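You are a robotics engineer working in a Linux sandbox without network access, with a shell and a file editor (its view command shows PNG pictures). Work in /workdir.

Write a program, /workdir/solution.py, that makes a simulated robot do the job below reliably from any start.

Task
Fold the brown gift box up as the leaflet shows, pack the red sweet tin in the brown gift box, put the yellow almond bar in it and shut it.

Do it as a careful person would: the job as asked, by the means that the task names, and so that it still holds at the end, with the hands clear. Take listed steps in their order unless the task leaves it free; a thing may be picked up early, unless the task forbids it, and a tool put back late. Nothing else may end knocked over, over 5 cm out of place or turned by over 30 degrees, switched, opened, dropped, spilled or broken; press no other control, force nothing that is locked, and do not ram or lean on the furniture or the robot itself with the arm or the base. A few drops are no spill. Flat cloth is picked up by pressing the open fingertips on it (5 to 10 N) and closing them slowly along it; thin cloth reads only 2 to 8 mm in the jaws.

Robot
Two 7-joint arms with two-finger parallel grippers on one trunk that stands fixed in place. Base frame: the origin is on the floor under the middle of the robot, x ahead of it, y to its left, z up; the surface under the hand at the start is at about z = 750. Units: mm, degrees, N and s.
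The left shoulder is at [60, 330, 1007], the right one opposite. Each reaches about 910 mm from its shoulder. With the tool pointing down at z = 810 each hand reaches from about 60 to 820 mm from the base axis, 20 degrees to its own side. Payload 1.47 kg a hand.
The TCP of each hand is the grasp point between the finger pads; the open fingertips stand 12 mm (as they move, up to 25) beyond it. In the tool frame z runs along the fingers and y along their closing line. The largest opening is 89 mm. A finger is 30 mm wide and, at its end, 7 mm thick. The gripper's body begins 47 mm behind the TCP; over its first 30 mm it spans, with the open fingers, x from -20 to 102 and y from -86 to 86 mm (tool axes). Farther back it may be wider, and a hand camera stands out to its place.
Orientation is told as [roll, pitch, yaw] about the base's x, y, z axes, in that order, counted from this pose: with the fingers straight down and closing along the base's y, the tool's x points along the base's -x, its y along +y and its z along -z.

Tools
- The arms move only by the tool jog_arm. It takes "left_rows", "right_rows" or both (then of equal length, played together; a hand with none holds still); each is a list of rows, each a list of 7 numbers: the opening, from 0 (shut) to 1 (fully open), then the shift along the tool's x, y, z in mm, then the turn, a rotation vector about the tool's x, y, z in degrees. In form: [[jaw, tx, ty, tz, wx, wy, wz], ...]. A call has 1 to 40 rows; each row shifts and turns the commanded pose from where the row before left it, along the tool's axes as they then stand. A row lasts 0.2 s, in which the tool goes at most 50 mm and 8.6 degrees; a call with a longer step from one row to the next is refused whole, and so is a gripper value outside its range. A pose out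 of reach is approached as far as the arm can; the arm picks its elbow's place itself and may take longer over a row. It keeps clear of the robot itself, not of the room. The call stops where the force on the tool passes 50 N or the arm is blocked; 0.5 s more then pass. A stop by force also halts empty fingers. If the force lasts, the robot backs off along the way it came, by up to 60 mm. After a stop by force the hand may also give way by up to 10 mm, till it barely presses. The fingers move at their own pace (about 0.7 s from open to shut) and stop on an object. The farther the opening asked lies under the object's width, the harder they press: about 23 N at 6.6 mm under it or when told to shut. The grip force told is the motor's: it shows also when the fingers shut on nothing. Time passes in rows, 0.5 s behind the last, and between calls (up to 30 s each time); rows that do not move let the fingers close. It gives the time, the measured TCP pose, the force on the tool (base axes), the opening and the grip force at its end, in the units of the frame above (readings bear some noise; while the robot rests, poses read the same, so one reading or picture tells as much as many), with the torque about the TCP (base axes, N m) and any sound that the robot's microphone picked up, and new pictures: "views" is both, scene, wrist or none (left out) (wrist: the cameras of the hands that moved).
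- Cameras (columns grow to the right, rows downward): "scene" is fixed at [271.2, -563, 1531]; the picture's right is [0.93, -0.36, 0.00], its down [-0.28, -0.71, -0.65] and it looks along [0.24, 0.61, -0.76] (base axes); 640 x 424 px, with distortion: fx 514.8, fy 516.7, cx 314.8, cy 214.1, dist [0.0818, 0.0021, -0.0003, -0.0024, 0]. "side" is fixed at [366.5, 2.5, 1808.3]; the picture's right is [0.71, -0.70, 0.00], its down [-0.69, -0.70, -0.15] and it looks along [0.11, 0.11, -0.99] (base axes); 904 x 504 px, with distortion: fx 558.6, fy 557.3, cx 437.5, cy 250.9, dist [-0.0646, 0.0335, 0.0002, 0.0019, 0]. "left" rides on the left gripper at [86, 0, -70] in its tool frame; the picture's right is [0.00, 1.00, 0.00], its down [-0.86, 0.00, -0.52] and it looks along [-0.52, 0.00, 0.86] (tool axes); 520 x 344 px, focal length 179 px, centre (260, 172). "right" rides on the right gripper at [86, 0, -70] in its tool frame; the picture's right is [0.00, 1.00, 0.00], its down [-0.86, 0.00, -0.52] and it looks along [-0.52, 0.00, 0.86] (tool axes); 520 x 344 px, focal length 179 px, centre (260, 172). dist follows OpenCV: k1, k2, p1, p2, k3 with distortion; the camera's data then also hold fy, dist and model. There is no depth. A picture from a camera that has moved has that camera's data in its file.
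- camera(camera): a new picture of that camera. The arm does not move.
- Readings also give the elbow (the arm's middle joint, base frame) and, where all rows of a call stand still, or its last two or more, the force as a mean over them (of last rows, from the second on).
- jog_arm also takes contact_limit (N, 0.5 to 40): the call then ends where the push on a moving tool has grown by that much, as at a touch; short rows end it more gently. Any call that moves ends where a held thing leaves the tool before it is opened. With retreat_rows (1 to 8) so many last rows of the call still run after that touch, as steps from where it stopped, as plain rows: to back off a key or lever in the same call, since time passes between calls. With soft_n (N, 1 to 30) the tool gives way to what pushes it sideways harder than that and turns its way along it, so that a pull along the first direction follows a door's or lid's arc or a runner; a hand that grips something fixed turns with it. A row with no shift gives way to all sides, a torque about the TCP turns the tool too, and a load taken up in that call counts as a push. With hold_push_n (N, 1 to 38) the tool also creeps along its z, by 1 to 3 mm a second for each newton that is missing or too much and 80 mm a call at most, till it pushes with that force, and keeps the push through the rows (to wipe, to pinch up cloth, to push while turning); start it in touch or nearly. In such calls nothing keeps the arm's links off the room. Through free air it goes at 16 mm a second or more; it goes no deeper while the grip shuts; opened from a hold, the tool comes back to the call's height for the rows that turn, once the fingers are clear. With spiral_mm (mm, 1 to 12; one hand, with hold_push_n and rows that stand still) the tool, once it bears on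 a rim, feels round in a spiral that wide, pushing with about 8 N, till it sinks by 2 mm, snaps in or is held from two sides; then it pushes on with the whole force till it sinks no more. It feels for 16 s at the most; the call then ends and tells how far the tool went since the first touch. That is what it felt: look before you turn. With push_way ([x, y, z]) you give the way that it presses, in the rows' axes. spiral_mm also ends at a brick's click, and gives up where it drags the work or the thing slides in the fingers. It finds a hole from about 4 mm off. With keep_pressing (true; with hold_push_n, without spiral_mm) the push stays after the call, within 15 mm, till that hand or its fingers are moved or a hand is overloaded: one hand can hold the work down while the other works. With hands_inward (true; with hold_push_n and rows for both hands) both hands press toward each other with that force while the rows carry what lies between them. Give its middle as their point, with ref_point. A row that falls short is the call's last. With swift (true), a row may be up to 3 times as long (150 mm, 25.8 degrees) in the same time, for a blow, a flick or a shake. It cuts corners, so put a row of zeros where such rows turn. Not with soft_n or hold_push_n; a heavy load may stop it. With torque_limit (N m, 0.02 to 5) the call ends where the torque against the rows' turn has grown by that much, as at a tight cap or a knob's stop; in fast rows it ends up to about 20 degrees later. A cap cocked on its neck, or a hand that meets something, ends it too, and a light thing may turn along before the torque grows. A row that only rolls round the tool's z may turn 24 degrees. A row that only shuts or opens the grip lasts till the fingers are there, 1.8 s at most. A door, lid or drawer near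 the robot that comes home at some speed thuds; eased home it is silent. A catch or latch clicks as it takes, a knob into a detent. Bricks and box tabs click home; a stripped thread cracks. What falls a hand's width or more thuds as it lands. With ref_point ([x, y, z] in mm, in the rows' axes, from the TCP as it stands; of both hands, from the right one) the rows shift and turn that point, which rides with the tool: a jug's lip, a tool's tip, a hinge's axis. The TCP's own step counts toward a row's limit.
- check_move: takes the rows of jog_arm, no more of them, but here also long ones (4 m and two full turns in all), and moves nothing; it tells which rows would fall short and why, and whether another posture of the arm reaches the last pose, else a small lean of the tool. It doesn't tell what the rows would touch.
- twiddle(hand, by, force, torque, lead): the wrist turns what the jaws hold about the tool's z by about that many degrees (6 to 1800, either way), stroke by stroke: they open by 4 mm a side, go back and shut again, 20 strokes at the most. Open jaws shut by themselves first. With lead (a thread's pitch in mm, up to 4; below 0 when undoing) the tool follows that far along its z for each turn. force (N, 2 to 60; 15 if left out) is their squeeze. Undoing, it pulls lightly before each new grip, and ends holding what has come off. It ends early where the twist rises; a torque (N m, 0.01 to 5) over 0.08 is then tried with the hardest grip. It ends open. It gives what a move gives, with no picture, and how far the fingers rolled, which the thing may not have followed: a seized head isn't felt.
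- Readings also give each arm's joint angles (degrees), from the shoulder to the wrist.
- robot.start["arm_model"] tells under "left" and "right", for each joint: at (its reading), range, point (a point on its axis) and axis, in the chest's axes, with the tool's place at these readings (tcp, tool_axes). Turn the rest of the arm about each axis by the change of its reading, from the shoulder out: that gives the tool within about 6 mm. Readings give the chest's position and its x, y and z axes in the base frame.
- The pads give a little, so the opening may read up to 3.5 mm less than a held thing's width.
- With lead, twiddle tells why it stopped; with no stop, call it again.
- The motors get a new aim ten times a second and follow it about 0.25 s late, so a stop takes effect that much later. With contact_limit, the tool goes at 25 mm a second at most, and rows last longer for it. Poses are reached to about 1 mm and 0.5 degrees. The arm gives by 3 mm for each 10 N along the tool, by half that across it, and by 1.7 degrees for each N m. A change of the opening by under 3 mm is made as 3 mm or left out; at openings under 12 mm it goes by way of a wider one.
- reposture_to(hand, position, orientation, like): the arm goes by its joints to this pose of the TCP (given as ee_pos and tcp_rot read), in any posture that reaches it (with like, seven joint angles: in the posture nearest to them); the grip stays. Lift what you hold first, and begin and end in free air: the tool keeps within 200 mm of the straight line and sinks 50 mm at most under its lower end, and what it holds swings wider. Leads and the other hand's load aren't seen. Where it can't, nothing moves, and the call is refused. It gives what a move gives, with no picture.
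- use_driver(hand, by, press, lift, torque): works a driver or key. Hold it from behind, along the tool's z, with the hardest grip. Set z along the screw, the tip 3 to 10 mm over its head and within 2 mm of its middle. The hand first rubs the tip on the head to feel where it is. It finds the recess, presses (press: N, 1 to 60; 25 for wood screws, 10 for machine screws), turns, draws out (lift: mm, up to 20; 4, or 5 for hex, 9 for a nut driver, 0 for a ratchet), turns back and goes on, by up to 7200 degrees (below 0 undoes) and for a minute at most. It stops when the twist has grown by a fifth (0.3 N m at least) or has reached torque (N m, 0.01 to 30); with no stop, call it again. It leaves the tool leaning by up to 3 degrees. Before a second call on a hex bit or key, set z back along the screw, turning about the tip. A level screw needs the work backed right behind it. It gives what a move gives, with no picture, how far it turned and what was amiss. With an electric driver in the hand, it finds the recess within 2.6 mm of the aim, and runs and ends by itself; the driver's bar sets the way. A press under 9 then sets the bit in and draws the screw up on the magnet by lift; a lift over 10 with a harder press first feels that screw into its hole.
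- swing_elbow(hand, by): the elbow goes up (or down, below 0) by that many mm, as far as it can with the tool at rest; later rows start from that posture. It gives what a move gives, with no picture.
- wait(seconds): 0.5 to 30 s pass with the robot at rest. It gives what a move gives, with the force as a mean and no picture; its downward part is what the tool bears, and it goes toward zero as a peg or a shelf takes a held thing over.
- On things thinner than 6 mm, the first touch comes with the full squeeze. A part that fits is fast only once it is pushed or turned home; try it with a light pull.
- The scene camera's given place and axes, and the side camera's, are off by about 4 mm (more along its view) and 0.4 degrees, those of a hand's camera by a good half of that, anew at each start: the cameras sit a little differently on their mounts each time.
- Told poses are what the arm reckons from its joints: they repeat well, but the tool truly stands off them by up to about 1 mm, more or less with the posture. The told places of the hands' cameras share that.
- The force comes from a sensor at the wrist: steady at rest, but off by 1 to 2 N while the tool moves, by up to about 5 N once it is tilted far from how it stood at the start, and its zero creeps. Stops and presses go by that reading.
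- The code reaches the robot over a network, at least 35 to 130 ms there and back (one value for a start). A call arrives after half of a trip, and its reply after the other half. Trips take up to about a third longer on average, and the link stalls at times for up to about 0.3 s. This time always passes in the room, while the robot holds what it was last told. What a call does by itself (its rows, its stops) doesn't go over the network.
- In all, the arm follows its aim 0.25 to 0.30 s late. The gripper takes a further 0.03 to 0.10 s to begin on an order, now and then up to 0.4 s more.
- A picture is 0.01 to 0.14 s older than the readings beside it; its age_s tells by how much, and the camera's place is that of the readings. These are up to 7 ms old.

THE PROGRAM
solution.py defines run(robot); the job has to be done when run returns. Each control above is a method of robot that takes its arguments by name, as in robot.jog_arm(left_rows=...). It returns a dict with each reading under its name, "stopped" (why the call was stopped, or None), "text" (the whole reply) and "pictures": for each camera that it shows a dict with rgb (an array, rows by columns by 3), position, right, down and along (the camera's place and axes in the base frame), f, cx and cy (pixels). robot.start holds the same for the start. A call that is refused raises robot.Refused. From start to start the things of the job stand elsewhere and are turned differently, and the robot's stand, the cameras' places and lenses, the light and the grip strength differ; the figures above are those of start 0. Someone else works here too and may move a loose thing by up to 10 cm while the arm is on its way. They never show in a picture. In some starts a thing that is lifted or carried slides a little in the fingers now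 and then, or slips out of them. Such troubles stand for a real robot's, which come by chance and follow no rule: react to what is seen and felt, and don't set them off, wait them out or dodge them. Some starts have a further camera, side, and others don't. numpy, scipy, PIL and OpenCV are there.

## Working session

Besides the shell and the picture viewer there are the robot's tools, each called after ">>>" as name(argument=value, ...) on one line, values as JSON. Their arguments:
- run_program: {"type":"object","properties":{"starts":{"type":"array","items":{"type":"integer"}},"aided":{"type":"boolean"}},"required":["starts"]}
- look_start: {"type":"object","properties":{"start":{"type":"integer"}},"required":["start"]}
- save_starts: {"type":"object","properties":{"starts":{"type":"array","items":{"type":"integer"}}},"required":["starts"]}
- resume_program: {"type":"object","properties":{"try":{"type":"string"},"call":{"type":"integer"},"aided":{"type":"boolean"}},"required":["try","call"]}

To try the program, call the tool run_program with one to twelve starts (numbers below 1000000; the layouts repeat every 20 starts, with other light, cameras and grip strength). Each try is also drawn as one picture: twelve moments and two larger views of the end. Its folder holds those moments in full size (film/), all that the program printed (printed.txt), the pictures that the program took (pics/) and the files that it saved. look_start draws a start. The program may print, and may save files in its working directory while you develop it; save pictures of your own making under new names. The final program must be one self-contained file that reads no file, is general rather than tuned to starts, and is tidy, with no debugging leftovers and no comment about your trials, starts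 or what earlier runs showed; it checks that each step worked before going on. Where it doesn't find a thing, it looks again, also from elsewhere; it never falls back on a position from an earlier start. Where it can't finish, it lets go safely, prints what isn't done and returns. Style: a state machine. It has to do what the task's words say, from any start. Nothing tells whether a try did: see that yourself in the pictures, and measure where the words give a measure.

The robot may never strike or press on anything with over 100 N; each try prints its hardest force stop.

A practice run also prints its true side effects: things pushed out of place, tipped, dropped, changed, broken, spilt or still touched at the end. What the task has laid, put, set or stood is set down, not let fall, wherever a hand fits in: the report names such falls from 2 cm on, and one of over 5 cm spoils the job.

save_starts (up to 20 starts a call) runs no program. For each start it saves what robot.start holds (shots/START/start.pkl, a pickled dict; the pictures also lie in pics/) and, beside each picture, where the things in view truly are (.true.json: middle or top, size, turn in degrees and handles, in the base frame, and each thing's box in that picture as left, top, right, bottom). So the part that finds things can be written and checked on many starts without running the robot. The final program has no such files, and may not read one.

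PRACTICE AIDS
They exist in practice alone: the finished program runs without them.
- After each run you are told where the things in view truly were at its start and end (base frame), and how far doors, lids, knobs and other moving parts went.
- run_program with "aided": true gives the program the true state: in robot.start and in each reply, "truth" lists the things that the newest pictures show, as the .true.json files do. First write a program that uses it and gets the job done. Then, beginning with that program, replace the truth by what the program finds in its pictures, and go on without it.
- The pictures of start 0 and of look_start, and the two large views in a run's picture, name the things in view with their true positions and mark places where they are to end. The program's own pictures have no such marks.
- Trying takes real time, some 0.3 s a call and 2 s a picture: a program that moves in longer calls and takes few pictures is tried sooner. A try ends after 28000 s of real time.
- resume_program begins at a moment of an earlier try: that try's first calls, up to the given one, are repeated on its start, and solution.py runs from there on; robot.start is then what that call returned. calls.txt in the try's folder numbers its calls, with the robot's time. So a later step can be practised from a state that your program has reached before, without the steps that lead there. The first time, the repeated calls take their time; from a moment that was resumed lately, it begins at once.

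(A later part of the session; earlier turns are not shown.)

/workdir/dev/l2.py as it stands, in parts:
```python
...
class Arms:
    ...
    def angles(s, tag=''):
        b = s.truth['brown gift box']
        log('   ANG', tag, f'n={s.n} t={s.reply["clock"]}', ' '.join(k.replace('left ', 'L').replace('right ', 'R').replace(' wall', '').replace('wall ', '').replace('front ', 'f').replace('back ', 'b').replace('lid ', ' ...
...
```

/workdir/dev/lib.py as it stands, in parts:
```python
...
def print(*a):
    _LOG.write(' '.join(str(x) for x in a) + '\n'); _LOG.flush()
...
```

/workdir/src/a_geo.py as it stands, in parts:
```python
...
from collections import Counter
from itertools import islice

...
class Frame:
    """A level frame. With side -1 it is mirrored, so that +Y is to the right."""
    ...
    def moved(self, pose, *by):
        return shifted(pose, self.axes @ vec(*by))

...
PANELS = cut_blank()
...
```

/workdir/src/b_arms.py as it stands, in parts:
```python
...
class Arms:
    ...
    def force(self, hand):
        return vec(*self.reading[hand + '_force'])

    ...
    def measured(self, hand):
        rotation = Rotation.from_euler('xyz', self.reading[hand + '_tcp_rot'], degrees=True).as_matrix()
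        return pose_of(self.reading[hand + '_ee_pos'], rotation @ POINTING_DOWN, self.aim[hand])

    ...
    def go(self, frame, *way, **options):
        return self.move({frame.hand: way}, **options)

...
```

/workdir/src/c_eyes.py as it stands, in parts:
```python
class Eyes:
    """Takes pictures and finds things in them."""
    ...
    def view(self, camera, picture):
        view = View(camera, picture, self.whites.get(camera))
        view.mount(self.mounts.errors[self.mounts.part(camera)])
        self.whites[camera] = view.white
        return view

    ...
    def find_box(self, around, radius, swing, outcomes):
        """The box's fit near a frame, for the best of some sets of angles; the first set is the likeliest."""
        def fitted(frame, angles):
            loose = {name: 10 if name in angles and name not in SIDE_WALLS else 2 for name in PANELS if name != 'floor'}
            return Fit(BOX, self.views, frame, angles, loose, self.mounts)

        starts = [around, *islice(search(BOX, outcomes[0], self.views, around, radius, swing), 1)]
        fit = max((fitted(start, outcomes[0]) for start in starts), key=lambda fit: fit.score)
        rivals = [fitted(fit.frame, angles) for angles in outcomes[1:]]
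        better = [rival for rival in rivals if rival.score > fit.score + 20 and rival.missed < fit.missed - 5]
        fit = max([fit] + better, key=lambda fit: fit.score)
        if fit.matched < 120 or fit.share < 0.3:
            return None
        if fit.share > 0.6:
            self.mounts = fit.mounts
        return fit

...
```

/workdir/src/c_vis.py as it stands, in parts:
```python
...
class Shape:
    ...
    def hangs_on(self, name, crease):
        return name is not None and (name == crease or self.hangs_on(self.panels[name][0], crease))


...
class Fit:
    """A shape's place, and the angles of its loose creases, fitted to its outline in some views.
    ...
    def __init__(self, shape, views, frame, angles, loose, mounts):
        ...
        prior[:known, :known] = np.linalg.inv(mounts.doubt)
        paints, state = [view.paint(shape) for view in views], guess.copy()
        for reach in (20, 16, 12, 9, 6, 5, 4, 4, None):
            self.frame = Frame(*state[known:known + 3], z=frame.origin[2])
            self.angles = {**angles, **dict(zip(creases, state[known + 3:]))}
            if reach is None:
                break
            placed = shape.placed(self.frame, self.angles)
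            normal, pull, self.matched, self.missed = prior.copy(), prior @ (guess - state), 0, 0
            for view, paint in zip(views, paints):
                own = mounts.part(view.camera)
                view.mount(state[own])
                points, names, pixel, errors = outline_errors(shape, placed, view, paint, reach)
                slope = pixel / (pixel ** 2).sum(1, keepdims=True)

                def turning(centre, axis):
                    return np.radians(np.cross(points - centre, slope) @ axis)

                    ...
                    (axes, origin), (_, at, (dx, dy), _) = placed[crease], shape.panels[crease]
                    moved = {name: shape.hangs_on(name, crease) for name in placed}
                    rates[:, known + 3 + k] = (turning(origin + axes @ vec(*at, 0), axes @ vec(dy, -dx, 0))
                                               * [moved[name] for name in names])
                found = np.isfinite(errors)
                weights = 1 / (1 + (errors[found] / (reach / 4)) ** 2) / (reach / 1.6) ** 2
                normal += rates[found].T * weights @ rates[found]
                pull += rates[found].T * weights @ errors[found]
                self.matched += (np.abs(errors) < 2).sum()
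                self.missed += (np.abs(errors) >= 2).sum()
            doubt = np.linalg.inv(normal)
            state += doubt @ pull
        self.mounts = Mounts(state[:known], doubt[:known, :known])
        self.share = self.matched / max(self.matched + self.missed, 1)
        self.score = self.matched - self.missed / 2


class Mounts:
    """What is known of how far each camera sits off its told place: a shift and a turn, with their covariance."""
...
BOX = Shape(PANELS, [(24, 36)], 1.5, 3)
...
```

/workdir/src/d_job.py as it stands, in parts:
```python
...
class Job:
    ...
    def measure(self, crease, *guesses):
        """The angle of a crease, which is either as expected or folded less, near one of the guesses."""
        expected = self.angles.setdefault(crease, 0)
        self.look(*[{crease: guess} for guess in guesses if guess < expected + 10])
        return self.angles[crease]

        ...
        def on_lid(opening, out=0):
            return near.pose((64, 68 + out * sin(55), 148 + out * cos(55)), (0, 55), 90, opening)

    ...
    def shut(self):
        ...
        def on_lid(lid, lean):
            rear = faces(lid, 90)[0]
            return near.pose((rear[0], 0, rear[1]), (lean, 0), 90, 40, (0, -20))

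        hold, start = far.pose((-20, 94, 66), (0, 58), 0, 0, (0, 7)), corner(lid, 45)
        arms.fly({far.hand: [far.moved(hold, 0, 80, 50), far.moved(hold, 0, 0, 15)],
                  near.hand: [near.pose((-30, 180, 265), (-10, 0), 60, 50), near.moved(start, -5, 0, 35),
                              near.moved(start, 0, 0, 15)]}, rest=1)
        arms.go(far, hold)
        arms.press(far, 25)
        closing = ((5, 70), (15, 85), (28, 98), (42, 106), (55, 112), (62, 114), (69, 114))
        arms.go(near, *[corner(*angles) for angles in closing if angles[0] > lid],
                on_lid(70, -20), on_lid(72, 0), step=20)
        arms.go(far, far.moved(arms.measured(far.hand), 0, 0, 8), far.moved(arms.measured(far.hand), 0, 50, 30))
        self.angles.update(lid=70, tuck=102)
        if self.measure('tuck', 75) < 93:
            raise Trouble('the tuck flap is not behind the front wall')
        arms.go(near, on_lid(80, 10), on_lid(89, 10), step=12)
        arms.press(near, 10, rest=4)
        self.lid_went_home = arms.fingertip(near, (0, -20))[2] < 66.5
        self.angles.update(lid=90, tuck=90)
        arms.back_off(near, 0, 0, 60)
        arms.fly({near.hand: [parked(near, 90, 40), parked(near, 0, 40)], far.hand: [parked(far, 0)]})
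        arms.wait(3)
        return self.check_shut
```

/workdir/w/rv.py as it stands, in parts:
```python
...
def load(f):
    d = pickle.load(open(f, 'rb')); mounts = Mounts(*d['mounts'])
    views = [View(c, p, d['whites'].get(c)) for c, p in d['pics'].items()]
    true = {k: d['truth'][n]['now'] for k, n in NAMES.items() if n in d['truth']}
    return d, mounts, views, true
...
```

```bash
cd /workdir; cp bak/final_v1.py solution.py; awk '/-- check_ears/{f=1} f' runs/045_start1042/log.txt | grep -v "^  \[" | cut -c1-170 | head -30; ls runs/045_start1042/look*; cat w/bov.py; for s in 212 233 254 275 296 317 338 359 1189; do echo $s $(grep -c -- "-- fold_ears" runs/045_start$s/log.txt) $(grep -c -- "-- raise_side" runs/045_start$s/log.txt) $(grep -c -- "-- raise_back" runs/045_start$s/log.txt) $(grep -c -- "-- fold_lid" runs/045_start$s/log.txt) $(grep -c -- "-- shut" runs/045_start$s/log.txt) $(grep "BOX.*lid=" runs/045_start$s/log.txt | tail -1 | grep -o "lid=[0-9]*" | head -1)  $(grep END runs/045_start$s/log.txt | grep -o " lid=[0-9]*"); done
```

```text
-- check_ears -1
   BOX [445.8 -24.2  -1.5] err [-0.2 -0.2  0.5] 595/802 ('front ear', -1)=-3
   BOX [445.8 -24.2  -1.5] err [-0.2 -0.2  0.5] 598/799 
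-- fold_ears -1
   BOX [446.7 -24.2  -1.4] err [ 0.7 -0.2  0.6] 787/958 
   BOX [471.8 -22.8  -1.5] err [0.8 0.2 0.5] 598/866 
-- check_ears -1
   BOX [470.3 -22.6  -1.7] err [0.3 0.4 0.3] 445/584 ('front ear', -1)=42
   BOX [470.3 -22.6  -1.7] err [0.3 0.4 0.3] 445/583 ('back ear', -1)=86
-- fold_ears -1
   BOX [471.3 -22.8  -1.6] err [1.3 0.2 0.4] 547/818 
-- check_ears -1
   BOX [470.5 -22.3  -1.7] err [0.5 0.7 0.3] 441/577 ('front ear', -1)=42
   BOX [470.5 -22.3  -1.7] err [0.5 0.7 0.3] 441/576 ('back ear', -1)=89
-- fold_ears -1
   BOX [471.2 -22.6  -1.6] err [1.2 0.4 0.4] 543/790 
-- check_ears -1
   BOX [470.4 -21.9  -1.7] err [0.4 1.1 0.3] 450/581 ('front ear', -1)=42
   BOX [470.5 -21.9  -1.7] err [0.5 1.1 0.3] 449/580 ('back ear', -1)=91
-- fold_ears -1
   BOX [471.3 -22.5  -1.6] err [1.3 0.5 0.4] 552/826 
-- check_ears -1
   BOX [470.5 -21.9  -1.7] err [0.5 1.1 0.3] 452/582 ('front ear', -1)=41
   BOX [470.5 -21.9  -1.7] err [0.5 1.1 0.3] 452/582 ('back ear', -1)=91
-- fold_ears -1
   BOX [471.4 -22.4  -1.6] err [1.4 0.6 0.4] 551/820 
-- check_ears -1
   BOX [470.9 -21.9  -1.7] err [0.9 1.1 0.3] 447/579 ('front ear', -1)=41
   BOX [470.9 -21.9  -1.7] err [0.9 1.1 0.3] 448/579 ('back ear', -1)=90
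-- fold_ears -1
runs/045_start1042/look000.pkl
runs/045_start1042/look004.pkl
runs/045_start1042/look012.pkl
runs/045_start1042/look018.pkl
runs/045_start1042/look028.pkl
runs/045_start1042/look046.pkl
runs/045_start1042/look060.pkl
runs/045_start1042/look064.pkl
runs/045_start1042/look070.pkl
runs/045_start1042/look079.pkl
runs/045_start1042/look083.pkl
runs/045_start1042/look092.pkl
runs/045_start1042/look096.pkl
runs/045_start1042/look105.pkl
runs/045_start1042/look109.pkl
runs/045_start1042/look118.pkl
runs/045_start1042/look122.pkl
runs/045_start1042/look131.pkl
runs/045_start1042/look135.pkl
import sys, pickle, glob, os
exec(open('/workdir/src/a_geo.py').read()); exec(open('/workdir/src/c_vis.py').read()); exec(open('/workdir/src/c_eyes.py').read()); Fit.expected = property(lambda f: f.matched + f.missed)
from PIL import Image
np.set_printoptions(precision=1, suppress=True, linewidth=200)
d = pickle.load(open(sys.argv[1], 'rb')); mounts = Mounts(*d['mounts'])
views = [View(c, p, d['whites'].get(c)) for c, p in d['pics'].items()]
for v in views: v.mount(mounts.errors[mounts.part(v.camera)])
around = Frame(*d['around'])
print({k: round(t['now']) for k, t in d['truth'].items() if 'now' in t})
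def fitted(frame, angles):
    loose = {name: 10 if name in angles and name not in SIDE_WALLS else 2 for name in PANELS if name != 'floor'}
    return Fit(BOX, views, frame, angles, loose, mounts)
rows = []
for k, o in enumerate(d['outcomes']):
    fit = fitted(around, o); print(k, {n: round(a) for n, a in o.items()}, fit.matched, fit.expected, fit.score, {n: round(fit.angles[n]) for n in o})
    if k not in eval(sys.argv[2]): continue
    row = []
    for v in views:
        pic = v.picture; v.mount(fit.mounts.errors[mounts.part(v.camera)])
        def px(P):
            l = (P - v.place) @ v.axes; x, y = (l[..., :2] / l[..., 2:]).T
            k1, k2, p1, p2, k3 = pic.get('dist', np.zeros(5)); r2 = x * x + y * y; b = 1 + r2 * (k1 + r2 * k2)
            return np.c_[x * b * pic['f'] + pic['cx'], y * b * pic.get('fy', pic['f']) + pic['cy']]
        pts, names, pixel, err = outline_errors(BOX, BOX.placed(fit.frame, fit.angles), v, v.paint(BOX), 4)
        K = 1 if v.on_hand else 1.6; c = np.array([260, 172]) if v.on_hand else px(fit.frame.point(0, 0, 40)[None])[0]
        x0, y0 = c[0] - 260 / K, c[1] - 172 / K
        big = cv2.warpAffine(np.ascontiguousarray(pic['rgb']), np.float32([[K, 0, -x0 * K], [0, K, -y0 * K]]), (520, 344))
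        for p, e in zip(px(pts), err):
            cv2.circle(big, tuple(((p - (x0, y0)) * K).astype(int)), 1, (0, 255, 0) if abs(e) < 2 else (0, 0, 255) if np.isnan(e) else (255, 0, 255), -1)
        row.append(big)
    rows.append(np.hstack(row))
Image.fromarray(np.vstack(rows)).save('/workdir/w/bov.png')
212 2 2 1 1 1 lid=84 lid=91
233 2 2 1 1 1 lid=87 lid=91
254 2 2 1 1 2 lid=85 lid=91
275 2 2 1 1 1 lid=84 lid=91
296 2 2 1 1 1 lid=84 lid=91
317 2 2 1 1 1 lid=84 lid=91
338 2 2 1 1 1 lid=83 lid=91
359 2 2 1 1 1 lid=83 lid=91
1189 2 2 1 1 1 lid=84 lid=91
```

```bash
cd /workdir; python3 w/bov.py runs/045_start1042/look079.pkl '(0,2)' | cut -c1-420; awk '/-- shut/{f=1} f' runs/045_start254/log.txt | cut -c1-170; grep " jog_arm" runs/045_start254/joints.txt | tail -22 | cut -c1-130
```

```text
{'right front ear': 84, 'right inner wall': 0, 'right wall top': 0, 'right outer wall': 0, 'front wall': 90, 'left front ear': -5, 'right back ear': 86, 'left wall top': 0, 'left inner wall': 0, 'left outer wall': 0, 'back wall': 82, 'right lid wing': 0, 'left back ear': -39, 'left lid wing': 6, 'lid': 0, 'tuck flap': 0}
0 {'front': 90, 'back': 82, ('wing', 1): 9, ('back ear', 1): -39, ('back ear', -1): 85, ('front ear', -1): 88} 447 668 336.5 {'front': 90, 'back': 82, ('wing', 1): 7, ('back ear', 1): -38, ('back ear', -1): 85, ('front ear', -1): 86}
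1 {'front': 90, 'back': 82, ('wing', 1): 9, ('back ear', 1): -39, ('back ear', -1): 85, ('front ear', -1): -5} 444 590 371.0 {'front': 87, 'back': 82, ('wing', 1): 7, ('back ear', 1): -38, ('back ear', -1): 86, ('front ear', -1): -5}
2 {'front': 90, 'back': 82, ('wing', 1): 9, ('back ear', 1): -39, ('back ear', -1): 85, ('front ear', -1): 40} 445 584 375.5 {'front': 87, 'back': 82, ('wing', 1): 7, ('back ear', 1): -38, ('back ear', -1): 86, ('front ear', -1): 42}
-- shut -1
  [216] t=334.1 shut:1224 l:F[0 0 0]w55.9 r:F[0 0 1]w0.0   
  [217] t=334.9 shut:1227 r:F[0 0 1]w0.0   
  [218] t=336.2 shut:1228 r:F[-2 -2 20]w0.0   
  [219] t=341.2 shut:1230 l:F[ 5 1 15]w42.2 lid=64 tuck=98  
  [220] t=342.6 shut:1232 r:F[0 0 0]w0.0   
   BOX [477.5  37.8  -0.3] err [ 0.5  0.8 -0.3] 803/935 tuck=98
  [224] t=345.2 shut:1236 l:F[ 2 1 18]w50.5 box[468 38 752 -90  0] tin[476 81 763 179  0] bar[470 14 762  1  0]  
  [225] t=346.9 shut:1237 l:F[ 0 -1 8]w44.1 front=91 tuck=104  
  [226] t=348.5 shut:1240 l:F[-1 0 2]w40.7 box[477 39 751 -90  0] lid=49 tin[485 82 763 179  0] tuck=64 bar[479 14 762  1  0] STOP stopped in row 2 (left hand): the held 
  [227] t=349.3 shut:1240 l:F[-1 0 2]w39.9 box[488 39 751 -90  0] lid=52 tin[495 82 763 179  0] bar[489 13 762  1  0]  
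  [228] t=351.8 shut:1241 l:F[0 0 0]w39.5 r:F[0 0 0]w0.0 box[493 45 751 -92  0] tin[502 88 763 176  0] bar[493 20 762 -2  0]  
  [229] t=355.4 shut:1242    
-- check_shut 1
   BOX [493.3  44.4  -2.3] err [ 0.3 -0.6 -0.3] 649/1021 lid=37 tuck=60
-- shut 1
  [233] t=359.6 shut:1224 l:F[0 0 0]w55.5 r:F[0 0 0]w0.0 lid=37  
  [234] t=360.5 shut:1227 r:F[0 0 1]w0.0   
  [235] t=361.7 shut:1228 r:F[-3 -2 20]w0.0   
  [236] t=365.7 shut:1230 l:F[0 0 0]w40.3 lid=74 tuck=101  
  [237] t=367.0 shut:1232 r:F[0 0 0]w0.0   
   BOX [494.4  45.9  -2.3] err [ 1.4  0.9 -0.3] 823/929 tuck=98
  [241] t=369.6 shut:1236 l:F[0 0 3]w40.3 lid=88 tuck=92  
  [242] t=371.3 shut:1237 l:F[2 0 6]w40.7 lid=91 tuck=88  
  [243] t=372.3 shut:1240 l:F[0 0 0]w40.3   
  [244] t=374.8 shut:1241 l:F[0 0 1]w40.3 r:F[0 0 0]w0.0   
  [245] t=378.4 shut:1242    
-- check_shut 1
   BOX [493.4  44.6  -2.2] err [ 0.4 -0.4 -0.2] 847/1377 lid=85 tuck=90
END 378.4 back=91 front=90 Lbear=90 Lfear=90 Linner=89 Lwing=101 Louter=90 Ltop=90 lid=91 Rbear=90 Rfear=90 Rinner=89 Rwing=103 Router=90 Rtop=91 tuck=88
210 jog_arm t=326.1 L [  83  -61  -69  132  -47   79 -142] [448. 327. 942.] R [151 -27 -98 128 -53  50 -94] [402.  13. 872.]
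211 jog_arm t=327.6 L [  83  -61  -69  132  -47   79 -142] [448. 327. 942.] R [  91  -58  -69  132  -46   74 -135] [ 448. -258.  9
212 jog_arm t=328.6 L [  83  -61  -69  132  -47   79 -142] [448. 327. 942.] R [  91  -58  -69  132  -46   75 -134] [ 448. -258.  9
216 jog_arm t=334.1 L [ 84  21 -60  98  16  65 -69] [ 543.   37. 1003.] R [ 109  -86 -103  139  -56   29 -139] [456. -74. 850.]
217 jog_arm t=334.9 L [ 84  21 -60  98  16  65 -69] [ 543.   37. 1003.] R [ 109  -87 -105  138  -58   28 -140] [456. -74. 835.]
218 jog_arm t=336.2 L [ 84  21 -60  98  16  65 -69] [ 543.   37. 1004.] R [ 109  -88 -106  138  -58   27 -142] [456. -74. 831.]
219 jog_arm t=341.2 L [ 94  12 -57 124  12  49 -61] [433.  36. 880.] R [ 109  -88 -106  138  -58   27 -142] [457. -74. 830.]
220 jog_arm t=342.6 L [ 94  12 -57 124  12  49 -61] [433.  36. 879.] R [  99  -88 -100  141  -52   36 -145] [ 455. -125.  857.]
224 jog_arm t=345.2 L [ 82  22 -50 116  25  62 -72] [431.  37. 859.] R [  99  -88 -100  141  -52   36 -145] [ 455. -124.  858.]
225 jog_arm t=346.9 L [ 82  22 -50 117  26  60 -72] [426.  38. 848.] R [  99  -88 -100  141  -52   36 -145] [ 455. -124.  857.]
226 jog_arm t=348.5 L [ 84  14 -52 114  18  67 -66] [425.  38. 910.] R [  99  -88 -100  141  -52   36 -145] [ 456. -124.  857.]
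227 jog_arm t=349.3 L [ 84  15 -52 114  18  67 -66] [426.  38. 908.] R [  99  -88 -100  141  -52   36 -145] [ 456. -124.  857.]
228 jog_arm t=351.8 L [  77  -51  -69  133  -39   72 -150] [447. 331. 943.] R [  90  -57  -69  133  -45   74 -134] [ 446. -257.  9
233 jog_arm t=359.6 L [ 77   3 -41 118  -4  54 -54] [476.  46. 960.] R [ 112  -84 -104  138  -57   25 -137] [468. -65. 850.]
234 jog_arm t=360.5 L [ 77   3 -41 118  -4  54 -54] [475.  45. 960.] R [ 112  -85 -106  137  -58   24 -138] [468. -66. 835.]
235 jog_arm t=361.7 L [ 77   3 -41 118  -4  54 -54] [475.  46. 960.] R [ 112  -86 -107  137  -58   24 -139] [468. -65. 831.]
236 jog_arm t=365.7 L [ 74  11 -38 123   9  48 -62] [445.  46. 870.] R [ 112  -87 -107  137  -58   24 -140] [468. -65. 831.]
237 jog_arm t=367.0 L [ 74  11 -38 123   9  48 -62] [446.  46. 870.] R [ 101  -87 -101  140  -53   33 -143] [ 464. -116.  857.]
241 jog_arm t=369.6 L [ 67  20 -35 115  19  58 -71] [444.  46. 845.] R [ 101  -87 -101  140  -53   33 -143] [ 465. -116.  857.]
242 jog_arm t=371.3 L [ 66  21 -34 116  20  57 -72] [447.  46. 838.] R [ 101  -87 -101  140  -53   33 -143] [ 465. -116.  857.]
243 jog_arm t=372.3 L [ 67  15 -35 112  15  65 -68] [446.  47. 896.] R [ 101  -87 -101  140  -53   33 -143] [ 465. -116.  857.]
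244 jog_arm t=374.8 L [  74  -30  -72  129  -21   63 -168] [474. 339. 943.] R [  92  -55  -70  132  -44   72 -132] [ 452. -249.  9
```

View /workdir/w/bov.png

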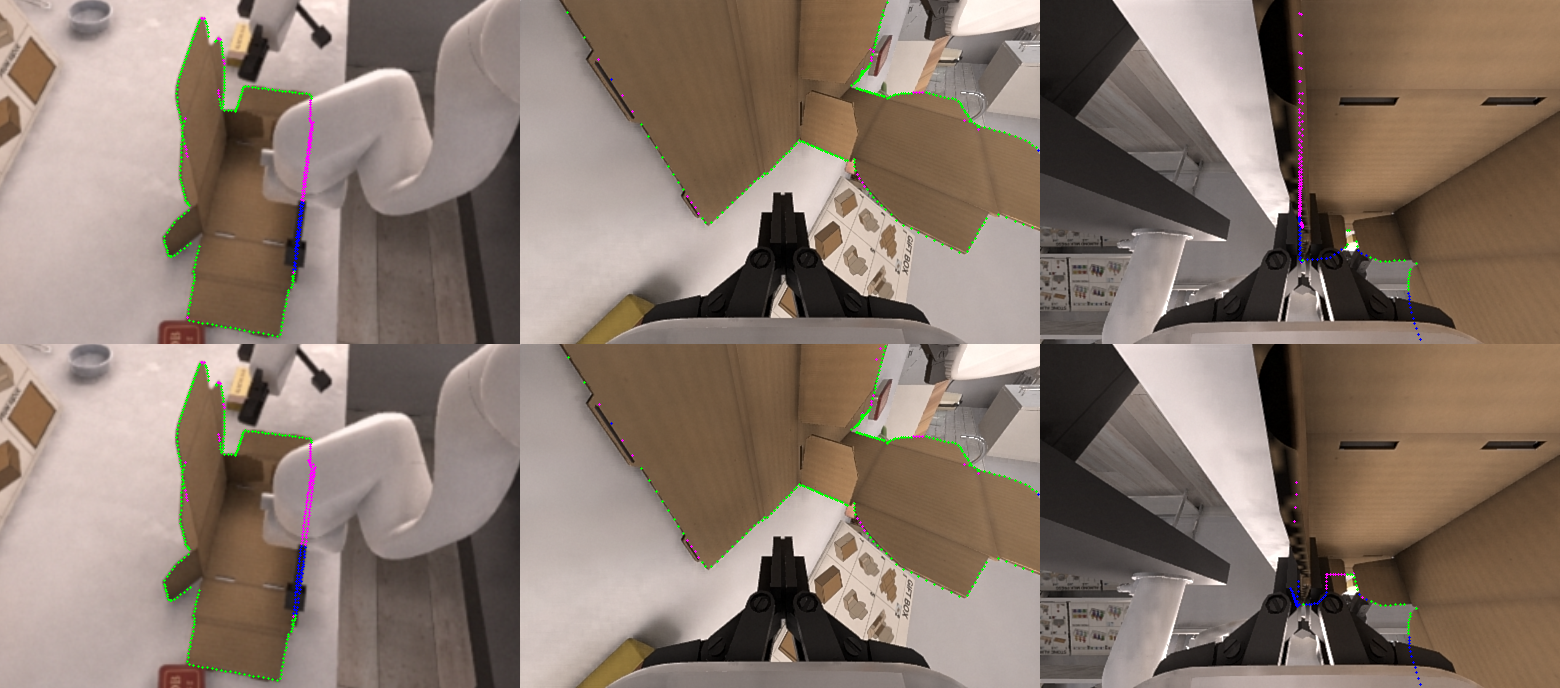

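```bash
cd /workdir
python3 - <<'E'
def edit(p,*pairs):
    t=open(p).read()
    for a,b in pairs:
        assert t.count(a)==1,a
        t=t.replace(a,b)
    open(p,'w').write(t)
edit('/workdir/src/c_vis.py',
("            normal, pull, self.matched, self.missed = prior.copy(), prior @ (guess - state), 0, 0\n",
 "            normal, pull, self.hits, self.misses = prior.copy(), prior @ (guess - state), Counter(), Counter()\n"),
("""                self.matched += (np.abs(errors) < 2).sum()
                self.missed += (np.abs(errors) >= 2).sum()
""","""                self.hits.update(compress(names, np.abs(errors) < 2))
                self.misses.update(compress(names, np.abs(errors) >= 2))
"""),
("""        self.share = self.matched / max(self.matched + self.missed, 1)
        self.score = self.matched - self.missed / 2
""","""        self.matched, self.missed = sum(self.hits.values()), sum(self.misses.values())
        self.share = self.matched / max(self.matched + self.missed, 1)
        self.score = self.matched - self.missed / 2

    def support(self, panels):
        \"\"\"How well the pictures bear out the outlines of these panels.\"\"\"
        return sum(self.hits[name] - self.misses[name] / 2 for name in panels)
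"""))
edit('/workdir/src/a_geo.py',("from itertools import islice","from itertools import compress, islice"))
edit('/workdir/src/c_eyes.py',
("""        starts = [around,""","""        def better(rival, angles):
            creases = [name for name in angles if angles[name] != outcomes[0].get(name, 0)]
            panels = [name for name in PANELS if any(BOX.hangs_on(name, crease) for crease in creases)]
            return (rival.score > fit.score + 20 and rival.missed < fit.missed - 5
                    and rival.support(panels) > max(fit.support(panels), 0) + 5)

        starts = [around,"""),
("""        rivals = [fitted(fit.frame, angles) for angles in outcomes[1:]]
        better = [rival for rival in rivals if rival.score > fit.score + 20 and rival.missed < fit.missed - 5]
        fit = max([fit] + better, key=lambda fit: fit.score)
""","""        rivals = [(fitted(fit.frame, angles), angles) for angles in outcomes[1:]]
        fit = max([fit] + [rival for rival, angles in rivals if better(rival, angles)], key=lambda fit: fit.score)
"""))
edit('/workdir/src/d_job.py',
("""                on_lid(70, -20), on_lid(72, 0), step=20)
        arms.go(far, far.moved(arms.measured(far.hand), 0, 0, 8), far.moved(arms.measured(far.hand), 0, 50, 30))
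        self.angles.update(lid=70, tuck=102)
        if self.measure('tuck', 75) < 93:
""","""                on_lid(70, -20), on_lid(72, 0), step=20)
        arms.go(far, far.moved(arms.measured(far.hand), 0, 0, 8), far.moved(arms.measured(far.hand), 0, 50, 30))
        self.angles.update(lid=70, tuck=102)
        if arms.force(near.hand)[2] > 9 or self.measure('tuck', 75) < 93:
"""))
E
cat > w/rtest.py <<'E'
"""replay saved looks with rivals: as taken, and with expectation made wrong (expected folded while truly not)"""
import sys, pickle, glob, re
for f in ('a_geo','c_vis','c_eyes'): exec(open(f'/workdir/src/{f}.py').read())
from multiprocessing import Pool
cv2.setNumThreads(1)
NAME={'front':'front wall','back':'back wall','lid':'lid','tuck':'tuck flap'}
for s,w in ((1,'left'),(-1,'right')): NAME.update({('front ear',s):w+' front ear',('back ear',s):w+' back ear',('wing',s):w+' lid wing',('outer',s):w+' outer wall',('top',s):w+' wall top',('inner',s):w+' inner wall'})
def one(p):
    d=pickle.load(open(p,'rb')); O=d['outcomes']; out=[]
    if len(O)<2: return out
    keys=[k for k in O[1] if any(o[k]!=O[0].get(k,0) for o in O[1:])] or [None]
    if keys[0] is None: return out
    k='lid' if 'lid' in keys else keys[0]
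    if NAME[k] not in d['truth']: return out
    truth=d['truth'][NAME[k]]['now']
    for noside in (0,1):
        if noside==0 and 'side' not in d['pics']: continue
        E=Eyes.__new__(Eyes); E.mounts=Mounts(*d['mounts']); E.whites=dict(d['whites'])
        E.views=[E.view(c,q) for c,q in d['pics'].items() if not(noside and c=='side')]
        cases=[('asis',O)]
        if truth<20 and k in (('front ear',1),('front ear',-1),('back ear',1),('back ear',-1),'front','back'):
            g={'front':(0,35),'back':(0,35,70)}.get(k) or ((-5,40) if k[0]=='front ear' else (-39,0,40))
            cases.append(('wrong',[{**O[0],k:86}]+[{**O[0],k:a} for a in g]))
        for tag,oo in cases:
            E.mounts=Mounts(*d['mounts']); f=E.find_box(Frame(*d['around']),30,0,oo)
            out.append((p[5:],tag,noside,k,oo[0].get(k,0),truth,f.angles[k] if f else None))
    return out
if __name__=='__main__':
    ps=sorted(p for g in sys.argv[1:] for p in glob.glob(g)); n=Counter()
    with Pool() as P:
        for r in P.imap(one,ps):
            for x in r:
                bad=x[6] is None or abs(x[6]-x[5])>20; kk=x[3] if isinstance(x[3],str) else x[3][0]
                n[x[1],x[2],kk,'bad' if bad else 'ok']+=1
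                if bad: print(x[:4],'exp %.0f truth %.0f got %s'%(x[4],x[5],x[6] and round(x[6])))
    print(sorted(n.items()))
E
nproc; time timeout 570 python3 w/rtest.py 'runs/045_start1042/look*.pkl' 'runs/045_start2[15]*/look*.pkl' 'runs/040_start117/look*.pkl' 'runs/042_start14[23]/look*.pkl' 2>&1 | tail -30 | cut -c1-1500
```

```text
2
('042_start142/look014.pkl', 'wrong', 1, 'front') exp 86 truth 0 got 93
('042_start143/look019.pkl', 'wrong', 1, 'front') exp 86 truth 0 got 90
[(('asis', 0, 'back', 'ok'), 6), (('asis', 0, 'front', 'ok'), 6), (('asis', 0, 'front ear', 'ok'), 10), (('asis', 0, 'lid', 'ok'), 2), (('asis', 0, 'outer', 'ok'), 4), (('asis', 0, 'tuck', 'ok'), 4), (('asis', 1, 'back', 'ok'), 12), (('asis', 1, 'front', 'ok'), 12), (('asis', 1, 'front ear', 'ok'), 19), (('asis', 1, 'lid', 'ok'), 5), (('asis', 1, 'outer', 'ok'), 8), (('asis', 1, 'tuck', 'ok'), 9), (('wrong', 0, 'front', 'ok'), 3), (('wrong', 1, 'front', 'bad'), 2), (('wrong', 1, 'front', 'ok'), 4)]
real	0m46.586s
user	1m29.357s
sys	0m0.589s
```

```bash
cd /workdir; python3 - <<'E'
t=open('w/rtest.py').read()
t=t.replace("def one(p):","""if len(sys.argv)>1 and sys.argv[1]=='old': Fit.support=lambda f,panels: f.score*100
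def wrong(p):
    d=pickle.load(open(p,'rb')); O=d['outcomes']; out=[]; T={k:d['truth'][n]['now'] for k,n in NAME.items() if n in d['truth']}
    ks=[]
    if T.get('back',0)>60: ks=[(e,s) for e in ('front ear','back ear') for s in (1,-1) if T.get((e,s),99)<20] if len(O)==1 else []
    elif T.get('front',0)>50: ks=['back'] if len(O)>1 else []
    elif len(O)>1: ks=['front']
    for k in ks:
        E=Eyes.__new__(Eyes); E.mounts=Mounts(*d['mounts']); E.whites=dict(d['whites'])
        E.views=[E.view(c,q) for c,q in d['pics'].items() if c!='side']
        g={'front':(0,35),'back':(0,35,70)}.get(k) or ((-5,40) if k[0]=='front ear' else (-39,0,40))
        f=E.find_box(Frame(*d['around']),30,0,[{**O[0],k:80}]+[{**O[0],k:a} for a in g])
        out.append((p[5:],'wrong',1,k,80,T[k],f.angles[k] if f else None))
    return out
def one(p):
    if 'wrong' in sys.argv: return wrong(p)""").replace("if bad: print","if bad and 'wrong' not in sys.argv: print")
open('w/rtest.py','w').write(t)
E
(timeout 280 python3 w/rtest.py old wrong 'runs/045_start2*/look0*.pkl' 'runs/042_start14[234]/look0*.pkl'; timeout 280 python3 w/rtest.py wrong 'runs/045_start2*/look0*.pkl' 'runs/042_start14[234]/look0*.pkl') 2>&1 | cut -c1-900
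```

```text
[(('wrong', 1, 'back', 'ok'), 16), (('wrong', 1, 'back ear', 'bad'), 2), (('wrong', 1, 'back ear', 'ok'), 42), (('wrong', 1, 'front', 'bad'), 1), (('wrong', 1, 'front', 'ok'), 7), (('wrong', 1, 'front ear', 'bad'), 16), (('wrong', 1, 'front ear', 'ok'), 28)]
[(('wrong', 1, 'back', 'ok'), 16), (('wrong', 1, 'back ear', 'bad'), 2), (('wrong', 1, 'back ear', 'ok'), 42), (('wrong', 1, 'front', 'bad'), 3), (('wrong', 1, 'front', 'ok'), 5), (('wrong', 1, 'front ear', 'bad'), 16), (('wrong', 1, 'front ear', 'ok'), 28)]
```

```bash
cd /workdir; timeout 570 python3 w/rtest.py 'runs/045_start*/look*.pkl' 'runs/041_start1[23]*/look*.pkl' 'runs/040_start10[69]/look*.pkl' 2>&1 | grep -v "'wrong', [01], 'front') exp" | tail -30 | cut -c1-900
```

```text
[(('asis', 0, 'back', 'ok'), 28), (('asis', 0, 'front', 'ok'), 28), (('asis', 0, 'front ear', 'ok'), 33), (('asis', 0, 'lid', 'ok'), 10), (('asis', 0, 'outer', 'ok'), 30), (('asis', 0, 'tuck', 'ok'), 24), (('asis', 1, 'back', 'ok'), 48), (('asis', 1, 'front', 'ok'), 48), (('asis', 1, 'front ear', 'ok'), 56), (('asis', 1, 'lid', 'ok'), 20), (('asis', 1, 'outer', 'ok'), 48), (('asis', 1, 'tuck', 'ok'), 43), (('wrong', 0, 'front', 'ok'), 14), (('wrong', 1, 'front', 'bad'), 3), (('wrong', 1, 'front', 'ok'), 21)]
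```

```bash
cd /workdir; ls; ls src bak; cat src/fin.sh
```

```text
__pycache__
bak
dev
pics
runs
shots
solution.py
src
start0
w
bak:
final_v1.py
src_035
src_039
src_ctx6
src_ctx7
src_ctx8

src:
a_geo.py
b_arms.py
c_eyes.py
c_vis.py
d_job.py
dv.sh
fin.sh
itest.py
m_fold.py
mk.sh
mock.py
old
stest.py
vtest.py
x_debug.py
z_run.py
#!/bin/bash
cd /workdir/src && cat a_geo.py b_arms.py c_vis.py c_eyes.py d_job.py z_run.py > ../solution.py && python3 -m py_compile ../solution.py && echo built final
```

```bash
cd /workdir; grep -n "support\|def better\|hits\|misses" src/*.py
```

```text
src/c_eyes.py:41:        def better(rival, angles):
src/c_eyes.py:45:                    and rival.support(panels) > max(fit.support(panels), 0) + 5)
src/c_vis.py:188:            normal, pull, self.hits, self.misses = prior.copy(), prior @ (guess - state), Counter(), Counter()
src/c_vis.py:210:                self.hits.update(compress(names, np.abs(errors) < 2))
src/c_vis.py:211:                self.misses.update(compress(names, np.abs(errors) >= 2))
src/c_vis.py:215:        self.matched, self.missed = sum(self.hits.values()), sum(self.misses.values())
src/c_vis.py:219:    def support(self, panels):
src/c_vis.py:221:        return sum(self.hits[name] - self.misses[name] / 2 for name in panels)
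```

```bash
cd /workdir; cat src/c_eyes.py; cat w/rtest.py
```

```text
class Eyes:
    """Takes pictures and finds things in them."""

    def __init__(self, robot):
        self.robot, self.mounts, self.whites = robot, Mounts(), {}
        self.cameras = list(robot.start['pictures'])
        self.views = [self.view(camera, picture) for camera, picture in robot.start['pictures'].items()]

    def view(self, camera, picture):
        view = View(camera, picture, self.whites.get(camera))
        view.mount(self.mounts.errors[self.mounts.part(camera)])
        self.whites[camera] = view.white
        return view

    def look(self, *cameras):
        self.views = [self.view(camera, self.robot.camera(camera=camera)['pictures'][camera])
                      for camera in cameras or self.cameras]

    def table_edge(self, behind):
        """A frame on the table's front edge, straight in front of a point; X leads onto the table."""
        xs, ys = np.arange(behind[0] - 300, behind[0] - 90), np.arange(-400.0, 401, 8)
        best = (0, None)
        for yaw in np.arange(-15, 15.1, 0.75):
            points = np.stack(np.broadcast_arrays(xs[:, None] - ys * sin(yaw), behind[1] + ys * cos(yaw), TABLE), -1)
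            rise = np.zeros(len(xs) - 4)
            for view in self.views:
                light = view.sample(view.light, points)
                rise += np.nansum(np.clip(light[4:] - light[:-4], -0.12, 0.12) * (light[4:] > -0.8), 1)
            if rise.max() > best[0]:
                best = rise.max(), Frame(xs[rise.argmax() + 2], behind[1], yaw)
        return best[1] if best[0] > 5 else None

    def find_box(self, around, radius, swing, outcomes):
        """The box's fit near a frame, for the best of some sets of angles; the first set is the likeliest."""
        def fitted(frame, angles):
            loose = {name: 10 if name in angles and name not in SIDE_WALLS else 2 for name in PANELS if name != 'floor'}
            return Fit(BOX, self.views, frame, angles, loose, self.mounts)

        def better(rival, angles):
            creases = [name for name in angles if angles[name] != outcomes[0].get(name, 0)]
            panels = [name for name in PANELS if any(BOX.hangs_on(name, crease) for crease in creases)]
            return (rival.score > fit.score + 20 and rival.missed < fit.missed - 5
                    and rival.support(panels) > max(fit.support(panels), 0) + 5)

        starts = [around, *islice(search(BOX, outcomes[0], self.views, around, radius, swing), 1)]
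        fit = max((fitted(start, outcomes[0]) for start in starts), key=lambda fit: fit.score)
        rivals = [(fitted(fit.frame, angles), angles) for angles in outcomes[1:]]
        fit = max([fit] + [rival for rival, angles in rivals if better(rival, angles)], key=lambda fit: fit.score)
        if fit.matched < 120 or fit.share < 0.3:
            return None
        if fit.share > 0.6:
            self.mounts = fit.mounts
        return fit

    def find_item(self, item, around, radius, swing=90):
        """The item's frame, from the one picture that shows it best and nearest."""
        best = 0, None
        for view in self.views:
            for start in (around, *islice(search(item, item.angles, [view], around, radius, swing), 3)):
                fit = Fit(item, [view], start, item.angles, {}, self.mounts)
                merit = fit.score / np.linalg.norm(view.place - fit.frame.origin)
                if fit.matched > 20 and fit.share > 0.55 and merit > best[0]:
                    best = merit, fit.frame
        return best[1]
"""replay saved looks with rivals: as taken, and with expectation made wrong (expected folded while truly not)"""
import sys, pickle, glob, re
for f in ('a_geo','c_vis','c_eyes'): exec(open(f'/workdir/src/{f}.py').read())
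from multiprocessing import Pool
cv2.setNumThreads(1)
NAME={'front':'front wall','back':'back wall','lid':'lid','tuck':'tuck flap'}
for s,w in ((1,'left'),(-1,'right')): NAME.update({('front ear',s):w+' front ear',('back ear',s):w+' back ear',('wing',s):w+' lid wing',('outer',s):w+' outer wall',('top',s):w+' wall top',('inner',s):w+' inner wall'})
if len(sys.argv)>1 and sys.argv[1]=='old': Fit.support=lambda f,panels: f.score*100
def wrong(p):
    d=pickle.load(open(p,'rb')); O=d['outcomes']; out=[]; T={k:d['truth'][n]['now'] for k,n in NAME.items() if n in d['truth']}
    ks=[]
    if T.get('back',0)>60: ks=[(e,s) for e in ('front ear','back ear') for s in (1,-1) if T.get((e,s),99)<20] if len(O)==1 else []
    elif T.get('front',0)>50: ks=['back'] if len(O)>1 else []
    elif len(O)>1: ks=['front']
    for k in ks:
        E=Eyes.__new__(Eyes); E.mounts=Mounts(*d['mounts']); E.whites=dict(d['whites'])
        E.views=[E.view(c,q) for c,q in d['pics'].items() if c!='side']
        g={'front':(0,35),'back':(0,35,70)}.get(k) or ((-5,40) if k[0]=='front ear' else (-39,0,40))
        f=E.find_box(Frame(*d['around']),30,0,[{**O[0],k:80}]+[{**O[0],k:a} for a in g])
        out.append((p[5:],'wrong',1,k,80,T[k],f.angles[k] if f else None))
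    return out
def one(p):
    if 'wrong' in sys.argv: return wrong(p)
    d=pickle.load(open(p,'rb')); O=d['outcomes']; out=[]
    if len(O)<2: return out
    keys=[k for k in O[1] if any(o[k]!=O[0].get(k,0) for o in O[1:])] or [None]
    if keys[0] is None: return out
    k='lid' if 'lid' in keys else keys[0]
    if NAME[k] not in d['truth']: return out
    truth=d['truth'][NAME[k]]['now']
    for noside in (0,1):
        if noside==0 and 'side' not in d['pics']: continue
        E=Eyes.__new__(Eyes); E.mounts=Mounts(*d['mounts']); E.whites=dict(d['whites'])
        E.views=[E.view(c,q) for c,q in d['pics'].items() if not(noside and c=='side')]
        cases=[('asis',O)]
        if truth<20 and k in (('front ear',1),('front ear',-1),('back ear',1),('back ear',-1),'front','back'):
            g={'front':(0,35),'back':(0,35,70)}.get(k) or ((-5,40) if k[0]=='front ear' else (-39,0,40))
            cases.append(('wrong',[{**O[0],k:86}]+[{**O[0],k:a} for a in g]))
        for tag,oo in cases:
            E.mounts=Mounts(*d['mounts']); f=E.find_box(Frame(*d['around']),30,0,oo)
            out.append((p[5:],tag,noside,k,oo[0].get(k,0),truth,f.angles[k] if f else None))
    return out
if __name__=='__main__':
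    ps=sorted(p for g in sys.argv[1:] for p in glob.glob(g)); n=Counter()
    with Pool() as P:
        for r in P.imap(one,ps):
            for x in r:
                bad=x[6] is None or abs(x[6]-x[5])>20; kk=x[3] if isinstance(x[3],str) else x[3][0]
                n[x[1],x[2],kk,'bad' if bad else 'ok']+=1
                if bad and 'wrong' not in sys.argv: print(x[:4],'exp %.0f truth %.0f got %s'%(x[4],x[5],x[6] and round(x[6])))
    print(sorted(n.items()))
```

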